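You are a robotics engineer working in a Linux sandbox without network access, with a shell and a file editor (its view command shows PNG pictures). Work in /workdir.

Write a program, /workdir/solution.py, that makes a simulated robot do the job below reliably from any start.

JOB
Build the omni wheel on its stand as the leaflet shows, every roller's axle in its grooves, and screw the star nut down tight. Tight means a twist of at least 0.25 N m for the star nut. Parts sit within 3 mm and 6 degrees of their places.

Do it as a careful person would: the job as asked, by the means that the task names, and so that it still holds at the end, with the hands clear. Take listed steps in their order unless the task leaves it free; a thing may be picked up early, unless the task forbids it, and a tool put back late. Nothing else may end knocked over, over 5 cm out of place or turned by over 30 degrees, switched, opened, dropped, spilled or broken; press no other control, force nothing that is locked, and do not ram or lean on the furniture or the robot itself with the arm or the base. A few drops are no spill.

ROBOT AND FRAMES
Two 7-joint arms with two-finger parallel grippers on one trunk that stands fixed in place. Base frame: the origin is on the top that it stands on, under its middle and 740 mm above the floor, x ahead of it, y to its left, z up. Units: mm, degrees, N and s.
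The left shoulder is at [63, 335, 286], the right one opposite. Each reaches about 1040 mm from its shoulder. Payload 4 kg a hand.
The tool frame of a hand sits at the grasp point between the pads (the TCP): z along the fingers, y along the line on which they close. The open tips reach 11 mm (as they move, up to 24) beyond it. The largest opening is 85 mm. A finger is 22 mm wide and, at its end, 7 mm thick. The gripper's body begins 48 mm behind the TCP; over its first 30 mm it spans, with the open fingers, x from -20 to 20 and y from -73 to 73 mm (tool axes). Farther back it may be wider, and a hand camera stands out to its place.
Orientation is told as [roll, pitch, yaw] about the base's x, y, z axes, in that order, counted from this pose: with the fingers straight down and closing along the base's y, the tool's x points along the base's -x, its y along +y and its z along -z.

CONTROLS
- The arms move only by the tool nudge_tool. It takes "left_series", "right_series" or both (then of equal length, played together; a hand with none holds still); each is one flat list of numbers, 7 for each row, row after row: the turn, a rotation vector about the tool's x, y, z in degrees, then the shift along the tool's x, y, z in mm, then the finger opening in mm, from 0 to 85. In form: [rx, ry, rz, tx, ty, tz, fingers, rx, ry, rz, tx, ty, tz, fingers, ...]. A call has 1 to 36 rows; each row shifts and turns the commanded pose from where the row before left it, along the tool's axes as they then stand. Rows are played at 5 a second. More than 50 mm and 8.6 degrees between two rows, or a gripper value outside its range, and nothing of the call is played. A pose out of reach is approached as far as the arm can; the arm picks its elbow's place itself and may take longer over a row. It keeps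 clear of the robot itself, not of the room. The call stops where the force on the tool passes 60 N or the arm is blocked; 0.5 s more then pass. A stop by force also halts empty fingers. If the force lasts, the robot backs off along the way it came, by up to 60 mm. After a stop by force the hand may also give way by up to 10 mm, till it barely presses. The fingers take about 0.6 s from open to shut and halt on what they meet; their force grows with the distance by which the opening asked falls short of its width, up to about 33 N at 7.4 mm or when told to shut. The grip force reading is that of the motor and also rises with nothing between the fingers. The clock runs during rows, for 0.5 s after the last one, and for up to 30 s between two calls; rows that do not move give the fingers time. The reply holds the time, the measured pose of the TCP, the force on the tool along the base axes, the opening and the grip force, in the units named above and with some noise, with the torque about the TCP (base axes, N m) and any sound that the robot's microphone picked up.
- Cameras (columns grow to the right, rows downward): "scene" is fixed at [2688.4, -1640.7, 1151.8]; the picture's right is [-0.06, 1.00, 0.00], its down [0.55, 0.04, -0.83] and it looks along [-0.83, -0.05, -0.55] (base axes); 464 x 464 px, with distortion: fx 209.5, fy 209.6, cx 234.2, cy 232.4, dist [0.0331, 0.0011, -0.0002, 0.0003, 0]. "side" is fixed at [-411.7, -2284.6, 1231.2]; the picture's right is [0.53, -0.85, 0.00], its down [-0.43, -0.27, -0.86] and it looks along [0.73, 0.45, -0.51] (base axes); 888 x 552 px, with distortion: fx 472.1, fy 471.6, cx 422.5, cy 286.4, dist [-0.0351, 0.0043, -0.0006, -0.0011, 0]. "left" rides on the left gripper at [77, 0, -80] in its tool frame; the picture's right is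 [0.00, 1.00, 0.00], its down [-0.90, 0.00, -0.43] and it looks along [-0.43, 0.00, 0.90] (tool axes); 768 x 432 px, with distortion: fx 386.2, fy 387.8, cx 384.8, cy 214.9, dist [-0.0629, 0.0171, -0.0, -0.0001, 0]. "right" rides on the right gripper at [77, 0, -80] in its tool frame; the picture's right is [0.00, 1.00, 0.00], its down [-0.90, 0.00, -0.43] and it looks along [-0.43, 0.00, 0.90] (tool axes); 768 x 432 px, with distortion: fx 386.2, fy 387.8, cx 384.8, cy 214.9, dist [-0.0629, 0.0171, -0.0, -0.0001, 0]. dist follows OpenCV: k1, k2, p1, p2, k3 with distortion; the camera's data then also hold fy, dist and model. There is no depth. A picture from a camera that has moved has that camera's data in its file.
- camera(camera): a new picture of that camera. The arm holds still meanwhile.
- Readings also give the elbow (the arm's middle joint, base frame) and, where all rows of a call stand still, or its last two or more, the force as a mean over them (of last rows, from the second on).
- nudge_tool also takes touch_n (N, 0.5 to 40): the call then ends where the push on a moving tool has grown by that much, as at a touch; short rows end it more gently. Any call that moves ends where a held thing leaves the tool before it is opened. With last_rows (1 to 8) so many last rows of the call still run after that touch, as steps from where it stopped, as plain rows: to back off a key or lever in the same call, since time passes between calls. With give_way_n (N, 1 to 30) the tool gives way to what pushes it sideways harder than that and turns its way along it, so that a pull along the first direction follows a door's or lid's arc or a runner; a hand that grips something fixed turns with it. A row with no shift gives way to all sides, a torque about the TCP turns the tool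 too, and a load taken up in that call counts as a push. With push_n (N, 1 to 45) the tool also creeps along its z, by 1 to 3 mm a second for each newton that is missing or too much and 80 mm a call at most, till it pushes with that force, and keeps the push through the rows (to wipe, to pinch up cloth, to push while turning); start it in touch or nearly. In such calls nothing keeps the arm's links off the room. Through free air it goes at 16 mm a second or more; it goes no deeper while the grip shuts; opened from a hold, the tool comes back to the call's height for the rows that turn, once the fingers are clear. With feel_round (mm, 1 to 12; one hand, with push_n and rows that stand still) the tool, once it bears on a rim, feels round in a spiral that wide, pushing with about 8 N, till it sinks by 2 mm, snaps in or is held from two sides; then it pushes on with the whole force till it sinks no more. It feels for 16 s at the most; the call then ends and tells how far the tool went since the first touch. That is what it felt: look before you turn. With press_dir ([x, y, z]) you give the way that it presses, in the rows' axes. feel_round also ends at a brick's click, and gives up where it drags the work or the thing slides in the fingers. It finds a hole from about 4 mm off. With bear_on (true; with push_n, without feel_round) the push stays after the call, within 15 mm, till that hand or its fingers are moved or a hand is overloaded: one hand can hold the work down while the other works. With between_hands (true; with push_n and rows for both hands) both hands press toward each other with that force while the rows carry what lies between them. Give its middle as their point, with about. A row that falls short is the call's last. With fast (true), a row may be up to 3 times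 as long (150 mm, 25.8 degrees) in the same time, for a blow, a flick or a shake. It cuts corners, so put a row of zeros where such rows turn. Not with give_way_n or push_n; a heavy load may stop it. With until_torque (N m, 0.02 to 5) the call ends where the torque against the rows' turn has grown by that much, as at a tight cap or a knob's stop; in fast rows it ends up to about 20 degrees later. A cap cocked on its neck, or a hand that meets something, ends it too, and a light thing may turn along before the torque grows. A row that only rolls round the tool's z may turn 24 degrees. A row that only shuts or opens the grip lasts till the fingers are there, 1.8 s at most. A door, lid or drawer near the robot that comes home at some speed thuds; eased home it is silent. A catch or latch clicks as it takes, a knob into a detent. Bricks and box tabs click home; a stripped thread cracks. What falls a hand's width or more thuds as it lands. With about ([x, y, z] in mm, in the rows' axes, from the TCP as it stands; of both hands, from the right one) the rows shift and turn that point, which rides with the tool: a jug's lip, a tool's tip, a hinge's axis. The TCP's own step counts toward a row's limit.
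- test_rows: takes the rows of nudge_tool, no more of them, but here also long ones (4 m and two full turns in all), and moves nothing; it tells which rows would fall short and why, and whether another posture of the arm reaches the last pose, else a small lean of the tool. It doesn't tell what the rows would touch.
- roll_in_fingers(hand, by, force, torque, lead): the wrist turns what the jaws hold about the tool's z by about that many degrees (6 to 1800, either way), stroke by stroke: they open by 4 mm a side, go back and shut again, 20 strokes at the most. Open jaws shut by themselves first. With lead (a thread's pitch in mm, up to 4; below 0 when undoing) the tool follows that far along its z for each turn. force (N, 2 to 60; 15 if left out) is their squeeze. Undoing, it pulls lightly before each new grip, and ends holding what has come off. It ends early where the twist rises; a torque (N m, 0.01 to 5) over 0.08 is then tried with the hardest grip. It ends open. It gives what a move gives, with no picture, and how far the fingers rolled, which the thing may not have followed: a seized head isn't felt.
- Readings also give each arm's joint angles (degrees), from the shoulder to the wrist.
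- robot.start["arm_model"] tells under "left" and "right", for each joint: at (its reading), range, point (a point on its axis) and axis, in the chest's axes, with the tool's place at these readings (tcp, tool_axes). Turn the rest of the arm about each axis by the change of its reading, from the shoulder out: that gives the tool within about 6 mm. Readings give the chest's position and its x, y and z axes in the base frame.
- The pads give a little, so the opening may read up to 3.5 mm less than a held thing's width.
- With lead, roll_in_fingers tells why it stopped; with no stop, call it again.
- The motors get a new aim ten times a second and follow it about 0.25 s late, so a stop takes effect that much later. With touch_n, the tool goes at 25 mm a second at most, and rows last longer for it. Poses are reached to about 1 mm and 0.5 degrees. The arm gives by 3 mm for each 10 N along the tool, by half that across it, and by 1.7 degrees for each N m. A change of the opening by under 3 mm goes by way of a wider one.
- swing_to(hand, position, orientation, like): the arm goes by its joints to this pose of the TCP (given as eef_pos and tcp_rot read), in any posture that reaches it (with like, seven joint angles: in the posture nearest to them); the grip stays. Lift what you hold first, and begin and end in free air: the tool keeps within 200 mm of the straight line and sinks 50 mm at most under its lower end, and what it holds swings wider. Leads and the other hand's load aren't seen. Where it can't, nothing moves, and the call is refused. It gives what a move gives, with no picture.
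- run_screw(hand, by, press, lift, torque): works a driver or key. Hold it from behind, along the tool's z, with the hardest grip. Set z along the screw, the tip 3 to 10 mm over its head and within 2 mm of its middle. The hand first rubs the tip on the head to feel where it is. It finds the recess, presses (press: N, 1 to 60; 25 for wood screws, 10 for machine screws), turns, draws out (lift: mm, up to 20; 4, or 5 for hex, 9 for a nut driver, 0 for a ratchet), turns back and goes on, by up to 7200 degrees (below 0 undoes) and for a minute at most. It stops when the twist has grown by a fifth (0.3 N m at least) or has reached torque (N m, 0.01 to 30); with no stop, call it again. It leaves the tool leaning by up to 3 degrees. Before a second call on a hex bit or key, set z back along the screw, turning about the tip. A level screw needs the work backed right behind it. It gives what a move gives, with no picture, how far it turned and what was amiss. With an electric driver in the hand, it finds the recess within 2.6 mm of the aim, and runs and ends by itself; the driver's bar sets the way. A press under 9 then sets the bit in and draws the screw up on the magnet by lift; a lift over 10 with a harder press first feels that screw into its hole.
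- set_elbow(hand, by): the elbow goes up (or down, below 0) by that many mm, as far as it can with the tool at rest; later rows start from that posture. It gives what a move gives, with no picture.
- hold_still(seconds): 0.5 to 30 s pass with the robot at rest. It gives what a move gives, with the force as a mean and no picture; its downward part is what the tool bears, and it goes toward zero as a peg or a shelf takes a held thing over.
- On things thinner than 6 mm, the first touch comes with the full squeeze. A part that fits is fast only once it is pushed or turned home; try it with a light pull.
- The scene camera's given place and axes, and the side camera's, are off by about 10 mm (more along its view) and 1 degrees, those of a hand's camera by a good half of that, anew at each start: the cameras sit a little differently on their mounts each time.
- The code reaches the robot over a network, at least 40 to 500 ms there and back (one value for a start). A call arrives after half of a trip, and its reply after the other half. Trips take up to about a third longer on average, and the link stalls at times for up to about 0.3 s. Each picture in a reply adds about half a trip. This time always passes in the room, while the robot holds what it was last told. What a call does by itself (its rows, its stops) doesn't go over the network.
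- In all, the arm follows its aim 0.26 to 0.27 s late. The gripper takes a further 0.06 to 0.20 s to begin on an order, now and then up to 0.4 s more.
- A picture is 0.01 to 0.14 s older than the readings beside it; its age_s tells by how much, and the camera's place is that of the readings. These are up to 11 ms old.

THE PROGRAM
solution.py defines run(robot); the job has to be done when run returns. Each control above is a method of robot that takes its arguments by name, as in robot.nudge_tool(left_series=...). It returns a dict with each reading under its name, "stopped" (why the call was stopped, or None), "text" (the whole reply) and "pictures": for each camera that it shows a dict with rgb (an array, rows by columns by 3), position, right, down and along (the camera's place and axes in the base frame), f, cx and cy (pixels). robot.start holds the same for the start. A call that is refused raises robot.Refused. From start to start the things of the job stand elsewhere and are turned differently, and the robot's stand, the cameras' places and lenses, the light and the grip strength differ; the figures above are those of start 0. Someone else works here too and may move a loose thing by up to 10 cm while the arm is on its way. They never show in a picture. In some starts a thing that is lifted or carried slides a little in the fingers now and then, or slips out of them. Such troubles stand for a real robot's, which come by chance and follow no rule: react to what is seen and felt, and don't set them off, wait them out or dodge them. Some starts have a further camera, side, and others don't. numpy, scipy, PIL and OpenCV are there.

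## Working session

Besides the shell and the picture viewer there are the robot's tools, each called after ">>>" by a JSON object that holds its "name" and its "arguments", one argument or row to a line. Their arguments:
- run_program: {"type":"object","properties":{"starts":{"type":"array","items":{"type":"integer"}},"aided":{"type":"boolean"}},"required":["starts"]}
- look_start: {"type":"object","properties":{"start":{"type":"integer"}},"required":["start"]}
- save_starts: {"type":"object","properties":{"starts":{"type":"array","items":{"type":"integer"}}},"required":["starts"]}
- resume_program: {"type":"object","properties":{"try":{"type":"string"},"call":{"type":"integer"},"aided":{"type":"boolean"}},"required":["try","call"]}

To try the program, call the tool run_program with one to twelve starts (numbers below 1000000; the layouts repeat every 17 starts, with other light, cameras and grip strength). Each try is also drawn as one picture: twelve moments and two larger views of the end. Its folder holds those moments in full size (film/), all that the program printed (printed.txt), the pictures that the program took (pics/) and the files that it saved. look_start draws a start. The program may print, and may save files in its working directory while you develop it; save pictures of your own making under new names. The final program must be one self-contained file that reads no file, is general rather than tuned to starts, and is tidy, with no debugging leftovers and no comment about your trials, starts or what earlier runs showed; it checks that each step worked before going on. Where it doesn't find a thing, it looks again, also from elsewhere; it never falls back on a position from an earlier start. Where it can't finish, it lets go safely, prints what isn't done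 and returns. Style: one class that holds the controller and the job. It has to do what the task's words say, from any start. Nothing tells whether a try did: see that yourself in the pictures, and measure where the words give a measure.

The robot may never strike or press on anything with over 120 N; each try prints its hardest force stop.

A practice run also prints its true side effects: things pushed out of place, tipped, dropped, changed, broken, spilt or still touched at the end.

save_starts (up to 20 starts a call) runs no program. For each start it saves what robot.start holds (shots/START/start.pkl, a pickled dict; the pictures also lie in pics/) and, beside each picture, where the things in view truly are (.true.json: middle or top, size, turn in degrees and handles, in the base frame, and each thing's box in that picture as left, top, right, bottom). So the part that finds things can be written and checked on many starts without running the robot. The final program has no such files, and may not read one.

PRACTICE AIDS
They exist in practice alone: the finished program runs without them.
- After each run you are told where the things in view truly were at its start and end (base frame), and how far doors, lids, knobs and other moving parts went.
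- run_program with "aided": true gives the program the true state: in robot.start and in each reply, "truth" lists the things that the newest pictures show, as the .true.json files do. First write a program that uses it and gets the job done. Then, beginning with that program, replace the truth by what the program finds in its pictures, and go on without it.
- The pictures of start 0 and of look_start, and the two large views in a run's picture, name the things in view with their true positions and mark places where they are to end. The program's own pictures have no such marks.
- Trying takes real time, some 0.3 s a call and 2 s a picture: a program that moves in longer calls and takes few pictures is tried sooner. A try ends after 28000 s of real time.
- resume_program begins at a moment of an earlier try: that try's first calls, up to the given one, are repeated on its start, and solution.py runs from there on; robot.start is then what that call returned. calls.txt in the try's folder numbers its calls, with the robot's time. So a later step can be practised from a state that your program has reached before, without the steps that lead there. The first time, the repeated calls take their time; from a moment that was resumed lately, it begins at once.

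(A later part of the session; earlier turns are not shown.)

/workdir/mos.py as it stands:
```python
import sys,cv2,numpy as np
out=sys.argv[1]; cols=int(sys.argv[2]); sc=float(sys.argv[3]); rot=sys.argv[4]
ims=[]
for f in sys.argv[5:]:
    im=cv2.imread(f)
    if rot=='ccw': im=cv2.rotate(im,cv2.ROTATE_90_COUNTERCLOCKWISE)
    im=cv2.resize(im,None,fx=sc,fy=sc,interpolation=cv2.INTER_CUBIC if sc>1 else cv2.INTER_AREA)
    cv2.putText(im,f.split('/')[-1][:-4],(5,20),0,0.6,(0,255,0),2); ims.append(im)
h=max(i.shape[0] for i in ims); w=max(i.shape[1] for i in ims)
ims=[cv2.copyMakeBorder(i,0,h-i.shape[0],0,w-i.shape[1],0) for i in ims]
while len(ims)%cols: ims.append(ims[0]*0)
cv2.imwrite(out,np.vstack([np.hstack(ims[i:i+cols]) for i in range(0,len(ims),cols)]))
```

```bash
cd /workdir; ls; ls src dev runs; cat src/a_vision.py
```

```text
dev
mos.py
mosaic0.py
pics
runs
shots
show_true.py
solution.py
src
start0
view
dev:
ba.py
base.py
cam.py
kin.py
meas.pkl
meas2.pkl
measure.py
measure2.py
o1.py
o2.py
t1.py
vis.py

runs:
002_start0
003_start7
004_start0
005_start0
006_start0
007_start0

src:
a_vision.py
"""Builds the omni wheel on its stand with the right arm and its hand camera.

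Parts are located by fitting their edges to pictures. Poses are 4 x 4 matrices in the base
frame; lengths are in mm and angles in degrees.
"""
from types import SimpleNamespace as Record

import cv2
import numpy as np

UP = np.array([0.0, 0.0, 1.0])


# ---------------------------------------------------------------- geometry

def rot(vector):
    return cv2.Rodrigues(np.radians(np.asarray(vector, float)))[0]


def rot_vector(matrix):
    return np.degrees(cv2.Rodrigues(np.ascontiguousarray(matrix[:3, :3]))[0].ravel())


def frame(position=(0, 0, 0), rotation=np.eye(3)):
    pose = np.eye(4)
    pose[:3, :3], pose[:3, 3] = rotation, position
    return pose


def turned(x=0.0, y=0.0, z=0.0):
    return frame(rotation=rot([x, y, z]))


def nudged(step):
    return frame(step[:3], rot(step[3:6]))


def raised(pose, height):
    return frame(UP * height) @ pose


def inv(pose):
    return frame(-pose[:3, :3].T @ pose[:3, 3], pose[:3, :3].T)


def put(pose, points):
    return points @ pose[:3, :3].T + pose[:3, 3]


def norm(vectors):
    return np.linalg.norm(vectors, axis=-1)


def unit(vectors):
    return vectors / (norm(vectors)[..., None] + 1e-12)


def wrap(angle, period=360.0):
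    return (angle + period / 2) % period - period / 2


def heading(vector):
    return np.degrees(np.arctan2(vector[1], vector[0]))


def angle_between(a, b):
    return np.degrees(np.arccos(np.clip(unit(a) @ unit(b), -1, 1)))


def tilt(pose):
    return angle_between(pose[:3, 2], UP)


def gap(a, b):
    """Distance and angle between two poses."""
    return norm(a[:3, 3] - b[:3, 3]), norm(rot_vector(inv(a) @ b))


def levelled(pose):
    return frame(pose[:3, 3], rot([0, 0, heading(pose[:3, 1]) - 90]))


# ---------------------------------------------------------------- shapes of the parts

def ring(radius, count=72):
    angles = np.linspace(0, 2 * np.pi, count, endpoint=False)
    return np.c_[np.cos(angles), np.sin(angles)] * np.reshape(radius, (-1, 1))


def square(half):
    return np.array([[1, 1], [-1, 1], [-1, -1], [1, -1]]) * float(half)


def plate_outline(turn, grooves):
    """Four roller pockets, the first facing `turn`, with or without the axle grooves."""
    side = [(29.2, 11.7), (32.6, 23.35)]
    if grooves:
        side += [(42.0, 23.35), (42.0, 32.0), (50.35, 32.0), (50.35, 23.35)]
    side = np.array(side)
    arc = np.radians(np.linspace(22.5, 67.5, 13))
    quarter = np.vstack([side[::-1] * [1, -1], [[28.1, 0]], side,
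                         np.c_[np.cos(arc), np.sin(arc)] * 60.95])
    return np.vstack([quarter @ rot([0, 0, turn + 90 * k])[:2, :2].T for k in range(4)])


def prism_edges(outline, low, high, faces=("top", "bottom", "walls"), spacing=2.5):
    """Edge samples as rows of point, tangent, two face normals and a flag for smooth edges."""
    sides = np.roll(outline, -1, axis=0) - outline
    along = np.c_[unit(sides), np.zeros(len(sides))]
    out = np.cross(along, UP)
    rows = []

    def shares(length):
        count = max(1, round(length / spacing))
        return (np.arange(count) + 0.5) / count

    for i, corner in enumerate(outline):
        for face, z, normal in (("top", high, UP), ("bottom", low, -UP)):
            if face in faces:
                rows += [[*(corner + s * sides[i]), z, *along[i], *out[i], *normal, 0]
                         for s in shares(norm(sides[i]))]
        if "walls" in faces and np.cross(along[i - 1], along[i])[2] > 1e-6:
            smooth = along[i - 1] @ along[i] > 0.85
            rows += [[*corner, low + s * (high - low), *UP, *out[i - 1], *out[i], smooth]
                     for s in shares(high - low)]
    return np.array(rows, float).reshape(-1, 13)


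def layered(layers):
    """Tells which points lie in a stack of layers, each (low, high, outline, holes...)."""
    cell = 0.25
    half = max(abs(layer[2]).max() for layer in layers) + 1
    size = int(2 * half / cell) + 2
    levels = sorted({z for layer in layers for z in layer[:2]})
    filled = np.zeros((len(levels) + 1, size, size), bool)
    for low, high, *outlines in layers:
        polygons = [np.round((o + half) / cell * 16).astype(np.int32) for o in outlines]
        mask = cv2.fillPoly(np.zeros((size, size), np.uint8), polygons, 1, shift=4)
        filled[levels.index(low) + 1:levels.index(high) + 1] |= mask > 0

    def inside(points):
        ij = np.clip(np.round((points[..., :2] + half) / cell).astype(int), 0, size - 1)
        return filled[np.searchsorted(levels, points[..., 2]), ij[..., 1], ij[..., 0]]
    return inside


def shape(name, edges, inside, outline, level, **more):
    """A part's edges and volume; `outline` is what it looks like from above, at `level`."""
    edges = np.vstack(edges)
    return Record(name=name, points=edges[:, :3], tangents=edges[:, 3:6], face_a=edges[:, 6:9],
                  face_b=edges[:, 9:12], smooth=edges[:, 12] > 0, inside=inside, level=level,
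                  outline=prism_edges(outline, 0, 0, ("top",), 1.0), **more)


def plate_shape(name, colour, height, decks):
    """A plate made of decks (low, high, outline, grooved outline or None) round the square hole."""
    hole = square(6.3)[::-1]
    edges, layers = [prism_edges(hole, 0, height, ("top",))], []
    for low, high, outline, grooved in decks:
        if grooved is None:
            edges.append(prism_edges(outline, low, high))
            layers.append((low, high, outline, hole))
        else:
            edges += [prism_edges(grooved, low, high, ("top",)),
                      prism_edges(outline, low, high, ("bottom", "walls"))]
            layers += [(low, high - 7, outline, hole), (high - 7, high, grooved, hole)]
    _, level, outline, grooved = [deck for deck in decks if abs(deck[2]).max() > 50][-1]
    return shape(name, edges, layered(layers), outline if grooved is None else grooved, level,
                 colour=colour, period=90, core=24, radius=61, height=height)


def stand_shape():
    layers = [(0, 14, square(69.9)), (14, 35.6, ring(15.6)), (35.6, 41.1, ring(24.95)),
              (41.1, 116.2, square(6)), (116.2, 137.5, ring(3.6, 24))]
    faces = [("top", "walls"), ("walls",), ("top", "bottom", "walls"), ("walls",), ("top", "walls")]
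    edges = [prism_edges(outline, low, high, f) for (low, high, outline), f in zip(layers, faces)]
    return shape("stand", edges, layered(layers), square(70), 14,
                 colour="grey", period=90, core=60, radius=99, height=14)


def nut_shape():
    angles = np.linspace(0, 2 * np.pi, 96, endpoint=False)
    star, hole = ring(19.3 + 2.94 * np.cos(6 * angles), 96), ring(4.6, 24)[::-1]
    edges = [prism_edges(star, 6, 18.7), prism_edges(hole, 0, 18.7, ("top",))]
    return shape("star nut", edges, layered([(6, 18.7, star, hole)]), star, 17,
                 colour="black", period=60, core=14, radius=23, height=19)


def roller_shape():
    """A barrel round the y axis, with its origin in the middle."""
    def girth(y):
        return 16.3 - 4.0 * (y / 21.7) ** 2

    def inside(points):
        return (abs(points[..., 1]) < 21.7) & (norm(points[..., ::2]) < girth(points[..., 1]))

    def round_at(angles, y):
        return np.c_[np.cos(angles), np.full(len(angles), y), np.sin(angles)]

    angles, half_step = np.linspace(0, 2 * np.pi, 72, endpoint=False), np.pi / 72
    edges = []
    for y in np.linspace(-20, 20, 27):
        slope = -8.0 * y / 21.7 ** 2
        edges.append(np.c_[round_at(angles, y / girth(y)) * girth(y),
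                           unit(round_at(angles, 0) * slope + [0, 1, 0]),
                           unit(round_at(angles - half_step, -slope)),
                           unit(round_at(angles + half_step, -slope)), np.ones(72)])
    for end in (-1, 1):
        edges.append(np.c_[round_at(angles, 0) * girth(21.7) + [0, 21.7 * end, 0],
                           round_at(angles + np.pi / 2, 0), unit(round_at(angles, 0.37 * end)),
                           np.tile([0, end, 0, 1], (72, 1))])
    ys = np.linspace(-22, 22, 9)
    outline = np.vstack([np.c_[girth(ys), ys], np.c_[-girth(ys), -ys]])
    return shape("roller", edges, inside, outline, 0,
                 colour="black", period=180, core=12, radius=32, height=16)


STAND, NUT, ROLLER = stand_shape(), nut_shape(), roller_shape()
BOTTOM = plate_shape("orange plate", "orange", 18,
                     [(0, 17.9, plate_outline(0, False), plate_outline(0, True))])
MIDDLE = plate_shape("white plate", "white", 36,
                     [(0, 14.45, plate_outline(0, False), None),
                      (14.45, 35.95, plate_outline(45, False), plate_outline(45, True))])
TOP = plate_shape("yellow plate", "yellow", 23.45,
                  [(0, 11.45, plate_outline(45, False), None), (11.45, 23.45, ring(18.95), None)])


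def finger_reach(opening):
    """How far the finger tips stand beyond the TCP; they swing forward as they close."""
    return np.sqrt(57.5 ** 2 - (opening / 2 - 5.7) ** 2) - 33.2


def finger_boxes(opening):
    """Both fingers with their links, as (low corner, high corner) in the tool frame."""
    tip, half = finger_reach(opening), opening / 2
    boxes = [((-11, half, tip - 38), (11, half + 8, tip)),
             ((-11, half, tip - 38), (11, half + 14, tip - 18)),
             ((-19, half - 4, -80), (19, min(half + 34, 73), tip - 36))]
    boxes += [((low[0], -high[1], low[2]), (high[0], -low[1], high[2])) for low, high in boxes]
    return np.array(boxes, float)


# ---------------------------------------------------------------- pictures

def make_view(picture, hand, opening):
    u, _, vt = np.linalg.svd(np.array([picture[k] for k in ("right", "down", "along")]).T)
    image = cv2.GaussianBlur(np.asarray(picture["rgb"], np.float32)[..., :3], (0, 0), 0.7)
    return Record(image=image, pose=frame(picture["position"], u @ vt), hand=hand, opening=opening,
                  focal=np.array([picture["f"], picture.get("fy", picture["f"])]),
                  centre=np.array([picture["cx"], picture["cy"]]),
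                  lens=np.array(picture.get("dist", np.zeros(5)), float), field=None)


def project(view, points):
    """Pixels of points given in the camera's frame."""
    depth = np.maximum(points[..., 2], 1.0)
    x, y = np.clip(points[..., 0] / depth, -1.8, 1.8), np.clip(points[..., 1] / depth, -1.8, 1.8)
    k1, k2, p1, p2, k3 = view.lens
    r2 = x * x + y * y
    gain = 1 + r2 * (k1 + r2 * (k2 + r2 * k3))
    return np.stack([x * gain + 2 * p1 * x * y + p2 * (r2 + 2 * x * x),
                     y * gain + p1 * (r2 + 2 * y * y) + 2 * p2 * x * y], -1) * view.focal + view.centre


def in_sight(view, camera, points, margin):
    """Which points are inside the picture and not behind a finger grown by `margin`."""
    pixels = project(view, put(inv(camera), points))
    clear = np.all((pixels > 5) & (pixels < np.array(view.image.shape[1::-1]) - 6), axis=-1)
    eye = (inv(view.hand) @ camera)[:3, 3]
    rays = put(inv(view.hand), points) - eye + 1e-9
    for low, high in finger_boxes(view.opening):
        a, b = (low - margin - eye) / rays, (high + margin - eye) / rays
        enter, leave = np.minimum(a, b).max(-1), np.maximum(a, b).min(-1)
        clear &= ~((enter < leave) & (enter < 1) & (leave > 0))
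    return clear


def visible_edges(part, pose, view, camera, others):
    """Indices of the edge samples that should show; `others` are (part, pose) that may hide them."""
    sight = unit((inv(pose) @ camera)[:3, 3] - part.points)
    a, b = (sight * part.face_a).sum(1), (sight * part.face_b).sum(1)
    index = np.flatnonzero(np.where(part.smooth, a * b < 0, np.maximum(a, b) > 0.1))
    index = index[in_sight(view, camera, put(pose, part.points[index]), 1.5)]
    start = part.points[index] + 0.5 * unit(part.face_a[index] + part.face_b[index])
    steps = np.r_[np.arange(0.5, 12, 0.8), np.arange(12, 170, 2.5)]
    rays = start[:, None] + sight[index][:, None] * steps[:, None]
    hidden = part.inside(rays).any(1)
    for other, other_pose in others:
        hidden |= other.inside(put(inv(other_pose) @ pose, rays)).any(1)
    return index[~hidden]


def direction_field(image, contrast, blur):
    """Doubled-angle unit vectors across the edges of a picture; faint edges count for less."""
    dx = cv2.Sobel(image, cv2.CV_32F, 1, 0, scale=0.125)
    dy = cv2.Sobel(image, cv2.CV_32F, 0, 1, scale=0.125)
    xx, yy, xy = (dx * dx).sum(2), (dy * dy).sum(2), (dx * dy).sum(2)
    strength = xx + yy
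    scale = strength + contrast ** 2 + 0.15 * cv2.dilate(strength, np.ones((5, 5), np.uint8))
    return cv2.GaussianBlur(np.dstack([(xx - yy) / scale, 2 * xy / scale]), (0, 0), blur)


def doubled(normals):
    return np.c_[normals[:, 0] ** 2 - normals[:, 1] ** 2, 2 * normals[:, 0] * normals[:, 1]]


def best_shift(view, pixels, normals, reach):
    """The shift in the picture that lays the most samples on edges of their direction."""
    if view.field is None:
        view.field = direction_field(view.image, 4.0, 1.5)
    span = np.arange(-reach, reach + 1, 2)
    shifts = np.stack(np.meshgrid(span, span), -1).reshape(-1, 2)
    some = slice(None, None, len(pixels) // 300 + 1)
    at = np.clip(np.round(pixels[some][None] + shifts[:, None]).astype(int),
                 0, np.array(view.image.shape[1::-1]) - 1)
    score = (view.field[at[..., 1], at[..., 0]] * doubled(normals[some])).sum(2).mean(1)
    return shifts[np.argmax(score - 0.05 * norm(shifts) / reach)]


def match_edges(part, index, in_camera, view, reach, slack=0):
    """Looks across each sample for an edge within `reach` pixels, after a shift of up to `slack`."""
    points = part.points[index]
    pixels = project(view, put(in_camera, points))
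    along = unit(project(view, put(in_camera, points + 0.1 * part.tangents[index])) - pixels)
    normals = along[:, ::-1] * [-1, 1]
    if slack:
        pixels = pixels + best_shift(view, pixels, normals, slack)
    offsets = np.arange(-reach - 1.5, reach + 1.51, 0.5)
    profile = 0
    for aside in (-1.5, 0, 1.5):
        at = (pixels + aside * along)[:, None] + offsets[:, None] * normals[:, None]
        profile = profile + cv2.remap(view.image, at.astype(np.float32), None, cv2.INTER_CUBIC,
                                      borderMode=cv2.BORDER_REPLICATE) / 3
    slope = norm(profile[:, 4:] - profile[:, :-4]) / 2
    offsets, middle = offsets[3:-3], slope[:, 1:-1]
    peaks = (middle >= slope[:, :-2]) & (middle > slope[:, 2:]) & (middle > 2.0)
    score = peaks * np.sqrt(middle) / (1 + (offsets / (0.6 * reach)) ** 2)
    rows, best = np.arange(len(index)), score.argmax(1)
    before, peak, after = (slope[rows, best + k] for k in range(3))
    offset = offsets[best] + 0.25 * (before - after) / np.minimum(before - 2 * peak + after, -1e-6)
    found = score[rows, best] > 0
    return Record(points=points[found], normals=normals[found],
                  pixels=(pixels + offset[:, None] * normals)[found],
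                  weights=np.minimum(peak[found] / 12, 1))


def fit(part, guess, spread, views, mount, others=(), slack=0, reach=8, mount_spread=None):
    """Fits a part's pose to the edges in the views, and with `mount_spread` the camera mount too.

    `spread` says how far the guess may be off along and about the part's axes. The result's
    support is the share of the expected edges that the worst view shows in their place.
    """
    free = 6 if mount_spread is None else 12
    stiffness = 1 / np.r_[spread, np.ones(6) if mount_spread is None else mount_spread][:free] ** 2
    state = np.zeros(12)

    def placed(view, values):
        return inv(view.pose @ mount @ nudged(values[6:])) @ guess @ nudged(values)

    def misfit(view, edges, values):
        pixels = project(view, put(placed(view, values), edges.points))
        return ((pixels - edges.pixels) * edges.normals).sum(1)

    for width in np.round(np.geomspace(reach, 2.5, 7) * 2) / 2:
        matches = []
        for view in views:
            camera = view.pose @ mount @ nudged(state[6:])
            index = visible_edges(part, guess @ nudged(state), view, camera, others)
            if len(index) < 15:
                return Record(pose=guess, mount=mount, support=0.0)
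            edges = match_edges(part, index, placed(view, state), view, width, slack)
            matches.append((view, edges, len(index)))
        for round_ in range(3):
            matrix, vector = np.diag(stiffness), -stiffness * state[:free]
            for view, edges, count in matches:
                errors = misfit(view, edges, state)
                slopes = np.stack([misfit(view, edges, state + step) - errors
                                   for step in np.eye(12)[:free] * 1e-3], 1) * 1e3
                soft = width / 4 + (slack if round_ == 0 else 0)
                weights = edges.weights / (1 + (errors / soft) ** 2) * min(1, 100 / count) * 8 / width
                matrix += slopes.T @ (slopes * weights[:, None])
                vector -= slopes.T @ (weights * errors)
            state[:free] += np.linalg.solve(matrix, vector)
        slack = 0
    support = min((abs(misfit(view, edges, state)) < 1.0).sum() / count
                  for view, edges, count in matches)
    return Record(pose=guess @ nudged(state), mount=mount @ nudged(state[6:]), support=support)


def plan_image(view, camera, area, level):
    """The picture as seen from straight above at one height, a pixel a mm, and what of it counts."""
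    x, y = np.meshgrid(np.arange(*area[0]), np.arange(*area[1]))
    points = np.dstack([x, y, np.full(x.shape, level)]).astype(float)
    blur = 0.4 * view.focal[0] / max(camera[2, 3] - level, 60)
    pixels = project(view, put(inv(camera), points)).astype(np.float32)
    image = cv2.remap(cv2.GaussianBlur(view.image, (0, 0), blur), pixels, None, cv2.INTER_LINEAR,
                      borderMode=cv2.BORDER_REPLICATE)
    seen = in_sight(view, camera, points[::4, ::4], 2.0).repeat(4, 0).repeat(4, 1)
    return image, seen[:x.shape[0], :x.shape[1]]


def has_colour(image, colour, bench):
    """Pixels of a part's colour, judged against the colour of the grey bench top."""
    red, green, blue = np.moveaxis((image + 1) / bench, 2, 0)
    most, least = np.maximum(np.maximum(red, green), blue), np.minimum(np.minimum(red, green), blue)
    return {"orange": (red > 1.6 * green) & (red > 2 * blue),
            "yellow": (green > 1.6 * blue) & (red < 1.65 * green) & (red > green),
            "white": (least > 0.75) & (least > 0.75 * most),
            "grey": (most < 0.85) & (least > 0.7 * most),
            "black": (most < 0.55) & (blue < 1.35 * red + 0.02)}[colour]


def spot(part, view, camera, area, base, bench, count):
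    """Likely poses, best first, of a part that lies about level with its origin at height `base`."""
    image, seen = plan_image(view, camera, area, base + part.level)
    field = direction_field(image, 3.0, 1.0) * seen[..., None]
    coloured = (has_colour(image, part.colour, bench) & seen).astype(np.float32)
    coloured = cv2.blur(coloured, (int(1.6 * part.core),) * 2)
    half = int(part.radius) + 2
    best, best_turn = np.full(seen.shape, -1.0), np.zeros(seen.shape)
    for turn in np.arange(0, part.period, min(6, 180 / part.radius)):
        spin = rot([0, 0, turn])
        at = np.round(part.outline[:, :3] @ spin.T).astype(int) + half
        kernel = np.zeros((2 * half + 1, 2 * half + 1, 2), np.float32)
        np.add.at(kernel, (at[:, 1], at[:, 0]), doubled(part.outline[:, 6:9] @ spin.T) / len(at))
        score = sum(cv2.filter2D(field[..., k], -1, kernel[..., k], borderType=cv2.BORDER_CONSTANT)
                    for k in range(2))
        best_turn[score > best] = turn
        best = np.maximum(best, score)
    best[coloured < 0.55] = -1
    poses = []
    while len(poses) < count and best.max() > 0.12:
        row, column = np.unravel_index(best.argmax(), best.shape)
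        poses.append(frame([area[0][0] + column, area[1][0] + row, base],
                           rot([0, 0, best_turn[row, column]])))
        cv2.circle(best, (int(column), int(row)), 2 * min(part.core, 20), -1, -1)
    return poses
```

```bash
cd /workdir; cat dev/base.py; cat dev/kin.py; cat dev/t1.py; cat solution.py | tail -60
```

```text
import numpy as np, pickle, time
from scipy.spatial.transform import Rotation as Rot
R0=np.diag([-1.,1.,-1.])
def rpy2R(r): return Rot.from_euler('xyz',r,degrees=True).as_matrix()@R0
def R2rpy(R): return Rot.from_matrix(R@R0.T).as_euler('xyz',degrees=True)
def unit(v): v=np.asarray(v,float); return v/np.linalg.norm(v)
CAMP=np.array([77.,0,-80]); CAMR=np.array([[0,1,0],[-.9028,0,-.43],[-.43,0,.9028]]).T
def lookpose(campos,target,down):
    campos=np.array(campos,float)
    a=unit(np.array(target,float)-campos); d=np.array(down,float); d=unit(d-a*(d@a)); r=np.cross(d,a)
    R=np.array([r,d,a]).T@CAMR.T
    return np.array(campos)-R@CAMP,R
def extra(r):
    return [l for l in r['text'].split('\n') if not l.startswith(('t:','left_','right_','chest'))]
class B:
    def __init__(s,robot):
        s.r=robot; s.last=robot.start; s.log=[]
        s.cmd={h:(np.array(robot.start[h+'_eef_pos']),rpy2R(robot.start[h+'_tcp_rot'])) for h in('left','right')}
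        s.g={h:85. for h in('left','right')}
    def pose(s,h): return np.array(s.last[h+'_eef_pos']),rpy2R(s.last[h+'_tcp_rot'])
    def rows(s,p0,Ra,p,R,g,step=45,ang=8):
        rv=Rot.from_matrix(Ra.T@R).as_rotvec()
        n=int(max(1,np.ceil(np.linalg.norm(p-p0)/step),np.ceil(np.degrees(np.linalg.norm(rv))/ang)))
        out=[];Rc=Ra
        for i in range(n):
            out.append(list(np.degrees(rv/n))+list(Rc.T@(p-p0)/n)+[g]); Rc=Rc@Rot.from_rotvec(rv/n).as_matrix()
        return out
    def move(s,h,p,R=None,g=None,step=45,ang=8,still=2,test=True,**kw):
        p0,Ra=s.cmd[h]; p=np.array(p,float); R=Ra if R is None else R
        if g is not None: s.g[h]=g
        rows=s.rows(p0,Ra,p,R,s.g[h],step,ang)+[[0]*6+[s.g[h]]]*still
        if test:
            t=s.r.test_rows(**{h+'_series':[float(x) for r in rows[:36] for x in r]})
            if not hasattr(s,'shown'): s.shown=1; print('TEST',{k:v for k,v in t.items() if k!='truth'})
            if 'short' in t['text'] and 'no row' not in t['text'].lower():
                print('TEST',p.round(),R2rpy(R).round(),t['text'])
        for i in range(0,len(rows),36):
            s.last=s.r.nudge_tool(**{h+'_series':[float(x) for r in rows[i:i+36] for x in r]},**kw)
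            if s.last['stopped']: break
        pm,Rm=s.pose(h)
        off=np.linalg.norm(pm-p)>3 or np.degrees(Rot.from_matrix(Rm.T@R).magnitude())>1.5
        s.cmd[h]=(p,R) if not (s.last['stopped'] or off) else (pm,Rm)
        print(h,'t',s.last['t'],'to',p.round(1),R2rpy(R).round(1),'err',(pm-p).round(1),np.degrees(Rot.from_matrix(Rm@R.T).as_rotvec()).round(1),'F',s.last[h+'_wrist_force'],'w',s.last[h+'_grip_width'],'q',s.last[h+'_joint angles'],s.last['stopped'],extra(s.last))
        s.ok=not (s.last['stopped'] or off)
        return s.last
    def pic(s,h,tag=''):
        r=s.r.camera(camera=h); s.log.append((tag,r['pictures'][h],{k:v for k,v in s.last.items() if k!='pictures'},r.get('truth'))); return r['pictures'][h]
    def save(s,name): pickle.dump(s.log,open(name,'wb'))
def rz(a): return Rot.from_euler('z',a,degrees=True).as_matrix()
import numpy as np
from scipy.spatial.transform import Rotation as Rot
class Kin:
    def __init__(s,start,h):
        m=start['arm_model'][h]; s.at=np.array(m['at']); s.rng=np.array(m['range']); 
        C=np.array(start['chest axes']).T; c=np.array(start['chest position'])
        s.pt=np.array(m['point'])@C.T+c; s.ax=np.array(m['axis'])@C.T; s.ax/=np.linalg.norm(s.ax,axis=1)[:,None]
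        s.tcp=C@np.array(m['tcp'])+c; s.R=C@np.array(m['tool_axes']).T
    def fk(s,q):
        R=np.eye(3);t=np.zeros(3);P=[];A=[]
        for i in range(7):
            P.append(R@s.pt[i]+t);A.append(R@s.ax[i])
            Ri=Rot.from_rotvec(s.ax[i]*np.radians(q[i]-s.at[i])).as_matrix()
            t=R@(s.pt[i]-Ri@s.pt[i])+t; R=R@Ri
        return R@s.tcp+t,R@s.R,np.array(P),np.array(A)
import sys,time,json,glob,os; sys.path.insert(0,'/workdir/src')
from a_vision import *
np.set_printoptions(precision=2,suppress=True,linewidth=160)
CAM=frame([77,0,-80],np.array([[0,1,0],[-.9028,0,-.43],[-.43,0,.9028]]).T)
def loadv(run,n,opening=85):
    f=f'{run}/pics/{n:03d}_right.png'; p=json.load(open(f[:-4]+'.json')); p['rgb']=cv2.imread(f)[:,:,::-1]
    v=make_view(p,None,opening); v.hand=v.pose@inv(CAM); return v
if __name__=='__main__':
  for n in (13,20,28):
    v=loadv('runs/004_start0',n); bench=np.array([165,160,150.])
    for part,base in ((STAND,0),(BOTTOM,5),(MIDDLE,5),(TOP,5),(NUT,5),(ROLLER,28)):
        t=time.time(); c=spot(part,v,v.pose,((100,1080),(-440,80)),base,bench,9 if part is ROLLER else 2); t1=time.time()
        for g in c:
            r=fit(part,g,[5,5,8,4,4,5],[v],np.eye(4),reach=4); print(n,part.name,g[:3,3],heading(g[:3,0]).round(),'->',r.pose[:3,3],tilt(r.pose).round(1),round(r.support,2))
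        print('   time',round(t1-t,2),round(time.time()-t1,2))
    R=np.array([r,d,a]).T@CAMR.T
    return np.array(campos)-R@CAMP,R
def extra(r):
    return [l for l in r['text'].split('\n') if not l.startswith(('t:','left_','right_','chest'))]
class B:
    def __init__(s,robot):
        s.r=robot; s.last=robot.start; s.log=[]
        s.cmd={h:(np.array(robot.start[h+'_eef_pos']),rpy2R(robot.start[h+'_tcp_rot'])) for h in('left','right')}
        s.g={h:85. for h in('left','right')}
    def pose(s,h): return np.array(s.last[h+'_eef_pos']),rpy2R(s.last[h+'_tcp_rot'])
    def rows(s,p0,Ra,p,R,g,step=45,ang=8):
        rv=Rot.from_matrix(Ra.T@R).as_rotvec()
        n=int(max(1,np.ceil(np.linalg.norm(p-p0)/step),np.ceil(np.degrees(np.linalg.norm(rv))/ang)))
        out=[];Rc=Ra
        for i in range(n):
            out.append(list(np.degrees(rv/n))+list(Rc.T@(p-p0)/n)+[g]); Rc=Rc@Rot.from_rotvec(rv/n).as_matrix()
        return out
    def move(s,h,p,R=None,g=None,step=45,ang=8,still=2,test=True,**kw):
        p0,Ra=s.cmd[h]; p=np.array(p,float); R=Ra if R is None else R
        if g is not None: s.g[h]=g
        rows=s.rows(p0,Ra,p,R,s.g[h],step,ang)+[[0]*6+[s.g[h]]]*still
        if test:
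            t=s.r.test_rows(**{h+'_series':[float(x) for r in rows[:36] for x in r]})
            if not hasattr(s,'shown'): s.shown=1; print('TEST',{k:v for k,v in t.items() if k!='truth'})
            if 'short' in t['text'] and 'no row' not in t['text'].lower():
                print('TEST',p.round(),R2rpy(R).round(),t['text'])
        for i in range(0,len(rows),36):
            s.last=s.r.nudge_tool(**{h+'_series':[float(x) for r in rows[i:i+36] for x in r]},**kw)
            if s.last['stopped']: break
        pm,Rm=s.pose(h)
        off=np.linalg.norm(pm-p)>3 or np.degrees(Rot.from_matrix(Rm.T@R).magnitude())>1.5
        s.cmd[h]=(p,R) if not (s.last['stopped'] or off) else (pm,Rm)
        print(h,'t',s.last['t'],'to',p.round(1),R2rpy(R).round(1),'err',(pm-p).round(1),np.degrees(Rot.from_matrix(Rm@R.T).as_rotvec()).round(1),'F',s.last[h+'_wrist_force'],'w',s.last[h+'_grip_width'],'q',s.last[h+'_joint angles'],s.last['stopped'],extra(s.last))
        s.ok=not (s.last['stopped'] or off)
        return s.last
    def pic(s,h,tag=''):
        r=s.r.camera(camera=h); s.log.append((tag,r['pictures'][h],{k:v for k,v in s.last.items() if k!='pictures'},r.get('truth'))); return r['pictures'][h]
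    def save(s,name): pickle.dump(s.log,open(name,'wb'))
def rz(a): return Rot.from_euler('z',a,degrees=True).as_matrix()
def run(robot):
    b=B(robot); H='right'
    def ser(rows): return [float(x) for r in rows for x in r]
    b.move('left',[543,-6,420],test=False); b.move('left',[480,300,440],test=False)
    b.move(H,[480,-350,330],rz(90)@R0,test=False)
    C=[np.array([510.,-138,220]),rpy2R([0,20,230])]
    b.move(H,C[0],C[1],g=60,test=False,still=5)
    def go(d,rv=(0,0,0),n=1,still=2,**kw):
        Ra=C[1]; d=np.array(d,float); rv=np.array(rv,float)
        b.last=robot.nudge_tool(right_series=ser([[*(Ra.T@rv/n),*(Ra.T@d/n),60]]*n+[[0]*6+[60]]*still),**kw)
        C[0]=C[0]+d; C[1]=Rot.from_rotvec(rv,degrees=True).as_matrix()@Ra
        p,R=b.pose(H)
        print('cmd',C[0].round(2),R2rpy(C[1]).round(2),'got',p,b.last['right_tcp_rot'],*kw)
    go([0,0,0])
    for k in range(9): go([.25,0,0],touch_n=5)
    for k in range(9): go([-.25,0.25,0],touch_n=5)
    for k in range(6): go([0,0,-3],n=3,touch_n=5)
    for k in range(8): go([0,0,0],[0,0,.125],touch_n=5)
    for k in range(8): go([0,0,0],[.125,0,0],touch_n=5)
    for k in range(8): go([.25,0,0])
    for k in range(6): go([.25,0,0],n=4)
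```

View /workdir/start0/pics/000_scene.png

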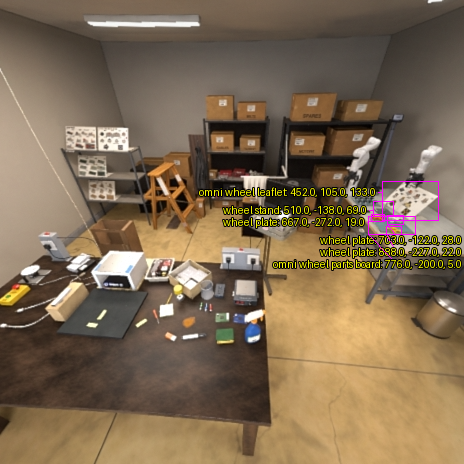

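```bash
cd /workdir; ls runs/004_start0/pics | head -70; ls view; cat shots/0/pics/000_right.true.json | head -c 5000; ls shots/0 shots/0/pics
```

```text
000_left.json
000_left.png
000_right.json
000_right.png
000_scene.json
000_scene.png
000_side.json
000_side.png
013_right.json
013_right.png
020_right.json
020_right.png
028_right.json
028_right.png
036_right.json
036_right.png
039_right.json
039_right.png
043_right.json
043_right.png
046_right.json
046_right.png
049_right.json
049_right.png
053_right.json
053_right.png
061_right.json
061_right.png
064_right.json
064_right.png
067_right.json
067_right.png
071_right.json
071_right.png
074_right.json
074_right.png
078_right.json
078_right.png
081_right.json
081_right.png
085_right.json
085_right.png
088_right.json
088_right.png
092_right.json
092_right.png
095_right.json
095_right.png
103_right.json
103_right.png
106_right.json
106_right.png
110_right.json
110_right.png
118_right.json
118_right.png
121_right.json
121_right.png
125_right.json
125_right.png
128_right.json
128_right.png
132_right.json
132_right.png
135_right.json
135_right.png
a.png
b.png
m_a.png
m_b.png
m_bc.png
m_c.png
{"time_s": 0.0, "things": [{"name": "wheel stand", "centre": [510.0, -138.0, 69.0], "size": [140.0, 140.0, 138.0], "yaw": 0.0, "tilt": 0, "foot_top_z": [0.0, 138.0], "box": [694, 96, 773, 227]}, {"name": "rubber roller", "centre": [204.0, -125.0, 29.0], "size": [62.0, 32.0, 32.0], "yaw": -1.0, "tilt": 15, "foot_top_z": [9.0, 48.0]}, {"name": "rubber roller", "centre": [202.0, -185.0, 29.0], "size": [62.0, 32.0, 32.0], "yaw": -1.0, "tilt": 15, "foot_top_z": [9.0, 48.0]}, {"name": "rubber roller", "centre": [201.0, -245.0, 29.0], "size": [62.0, 32.0, 32.0], "yaw": -1.0, "tilt": 15, "foot_top_z": [9.0, 48.0]}, {"name": "rubber roller", "centre":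 [199.0, -305.0, 29.0], "size": [62.0, 32.0, 32.0], "yaw": -1.0, "tilt": 15, "foot_top_z": [9.0, 48.0]}, {"name": "rubber roller", "centre": [306.0, -128.0, 29.0], "size": [62.0, 32.0, 32.0], "yaw": -1.0, "tilt": 15, "foot_top_z": [9.0, 48.0]}, {"name": "rubber roller", "centre": [304.0, -188.0, 29.0], "size": [62.0, 32.0, 32.0], "yaw": -1.0, "tilt": 15, "foot_top_z": [9.0, 48.0]}, {"name": "rubber roller", "centre": [303.0, -248.0, 29.0], "size": [62.0, 32.0, 32.0], "yaw": -1.0, "tilt": 15, "foot_top_z": [9.0, 48.0]}, {"name": "rubber roller", "centre": [301.0, -308.0, 29.0], "size": [62.0, 32.0, 32.0], "yaw": -1.0, "tilt": 15, "foot_top_z": [9.0, 48.0]}, {"name": "wheel plate", "centre": [667.0, -272.0, 19.0], "size": [112.0, 112.0, 18.0], "yaw": -21.0, "tilt": 0, "foot_top_z": [10.0, 28.0], "box": [573, 245, 684, 338]}, {"name": "wheel plate", "centre": [703.0, -122.0, 28.0], "size": [122.0, 122.0, 36.0], "yaw": -8.0, "tilt": 0, "foot_top_z": [10.0, 46.0], "box": [677, 272, 773, 368]}, {"name": "wheel plate", "centre": [888.0, -227.0, 22.0], "size": [122.0, 122.0, 24.0], "yaw": -23.0, "tilt": 0, "foot_top_z": [10.0, 34.0], "box": [627, 380, 654, 417]}, {"name": "star nut", "centre": [516.0, -298.0, 10.0], "size": [45.0, 40.0, 19.0], "yaw": 107.0, "tilt": 0, "foot_top_z": [0.0, 19.0], "box": [616, 149, 666, 193]}, {"name": "omni wheel leaflet", "centre": [452.0, 105.0, 133.0], "size": [420.0, 193.0, 265.0], "yaw": 9.0, "tilt": 0, "foot_top_z": [0.0, 265.0]}, {"name": "omni wheel parts board", "centre": [776.0, -200.0, 5.0], "size": [290.0, 290.0, 10.0], "yaw": -2.0, "tilt": 0, "foot_top_z": [0.0, 10.0], "box": [523, 254, 773, 427]}]}shots/0:
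pics
start.pkl

shots/0/pics:
000_left.json
000_left.png
000_left.true.json
000_right.json
000_right.png
000_right.true.json
000_scene.json
000_scene.png
000_scene.true.json
000_side.json
000_side.png
000_side.true.json
```

```bash
cd /workdir; python3 mos.py view/a.png 2 1 no runs/004_start0/pics/013_right.png runs/004_start0/pics/020_right.png runs/004_start0/pics/028_right.png runs/004_start0/pics/036_right.png runs/004_start0/pics/064_right.png runs/005_start0/pics/059_right.png; ls runs/005_start0/pics runs/003_start7/pics | tr '\n' ' '
```

```text
runs/003_start7/pics: 000_left.json 000_left.png 000_right.json 000_right.png 000_scene.json 000_scene.png 000_side.json 000_side.png 010_right.json 010_right.png 013_right.json 013_right.png 017_right.json 017_right.png 020_right.json 020_right.png 024_right.json 024_right.png 027_right.json 027_right.png 031_right.json 031_right.png 034_right.json 034_right.png 038_right.json 038_right.png 041_right.json 041_right.png 049_right.json 049_right.png 053_right.json 053_right.png 056_right.json 056_right.png 060_right.json 060_right.png 063_right.json 063_right.png 067_right.json 067_right.png 070_right.json 070_right.png 074_right.json 074_right.png 082_right.json 082_right.png 085_right.json 085_right.png 089_right.json 089_right.png 092_right.json 092_right.png 096_right.json 096_right.png 099_right.json 099_right.png 107_right.json 107_right.png 110_right.json 110_right.png 114_right.json 114_right.png 117_right.json 117_right.png  runs/005_start0/pics: 000_left.json 000_left.png 000_right.json 000_right.png 000_scene.json 000_scene.png 000_side.json 000_side.png 009_left.json 009_left.png 011_left.json 011_left.png 014_left.json 014_left.png 017_left.json 017_left.png 036_right.json 036_right.png 043_right.json 043_right.png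 048_right.json 048_right.png 050_right.json 050_right.png 053_right.json 053_right.png 055_right.json 055_right.png 057_right.json 057_right.png 060_right.json 060_right.png 062_right.json 062_right.png 065_right.json 065_right.png 071_right.json 071_right.png [ WARN:0@0.219] global loadsave.cpp:275 findDecoder imread_('runs/005_start0/pics/059_right.png'): can't open/read file: check file path/integrity
Traceback (most recent call last):
  File "/workdir/mos.py", line 7, in <module>
    im=cv2.resize(im,None,fx=sc,fy=sc,interpolation=cv2.INTER_CUBIC if sc>1 else cv2.INTER_AREA)
cv2.error: OpenCV(4.12.0) /io/opencv/modules/imgproc/src/resize.cpp:4208: error: (-215:Assertion failed) !ssize.empty() in function 'resize'
```

```bash
cd /workdir; python3 mos.py view/a.png 2 1 no runs/004_start0/pics/013_right.png runs/004_start0/pics/020_right.png runs/004_start0/pics/028_right.png runs/004_start0/pics/036_right.png runs/004_start0/pics/064_right.png runs/005_start0/pics/057_right.png
```

```text
(no output)
```

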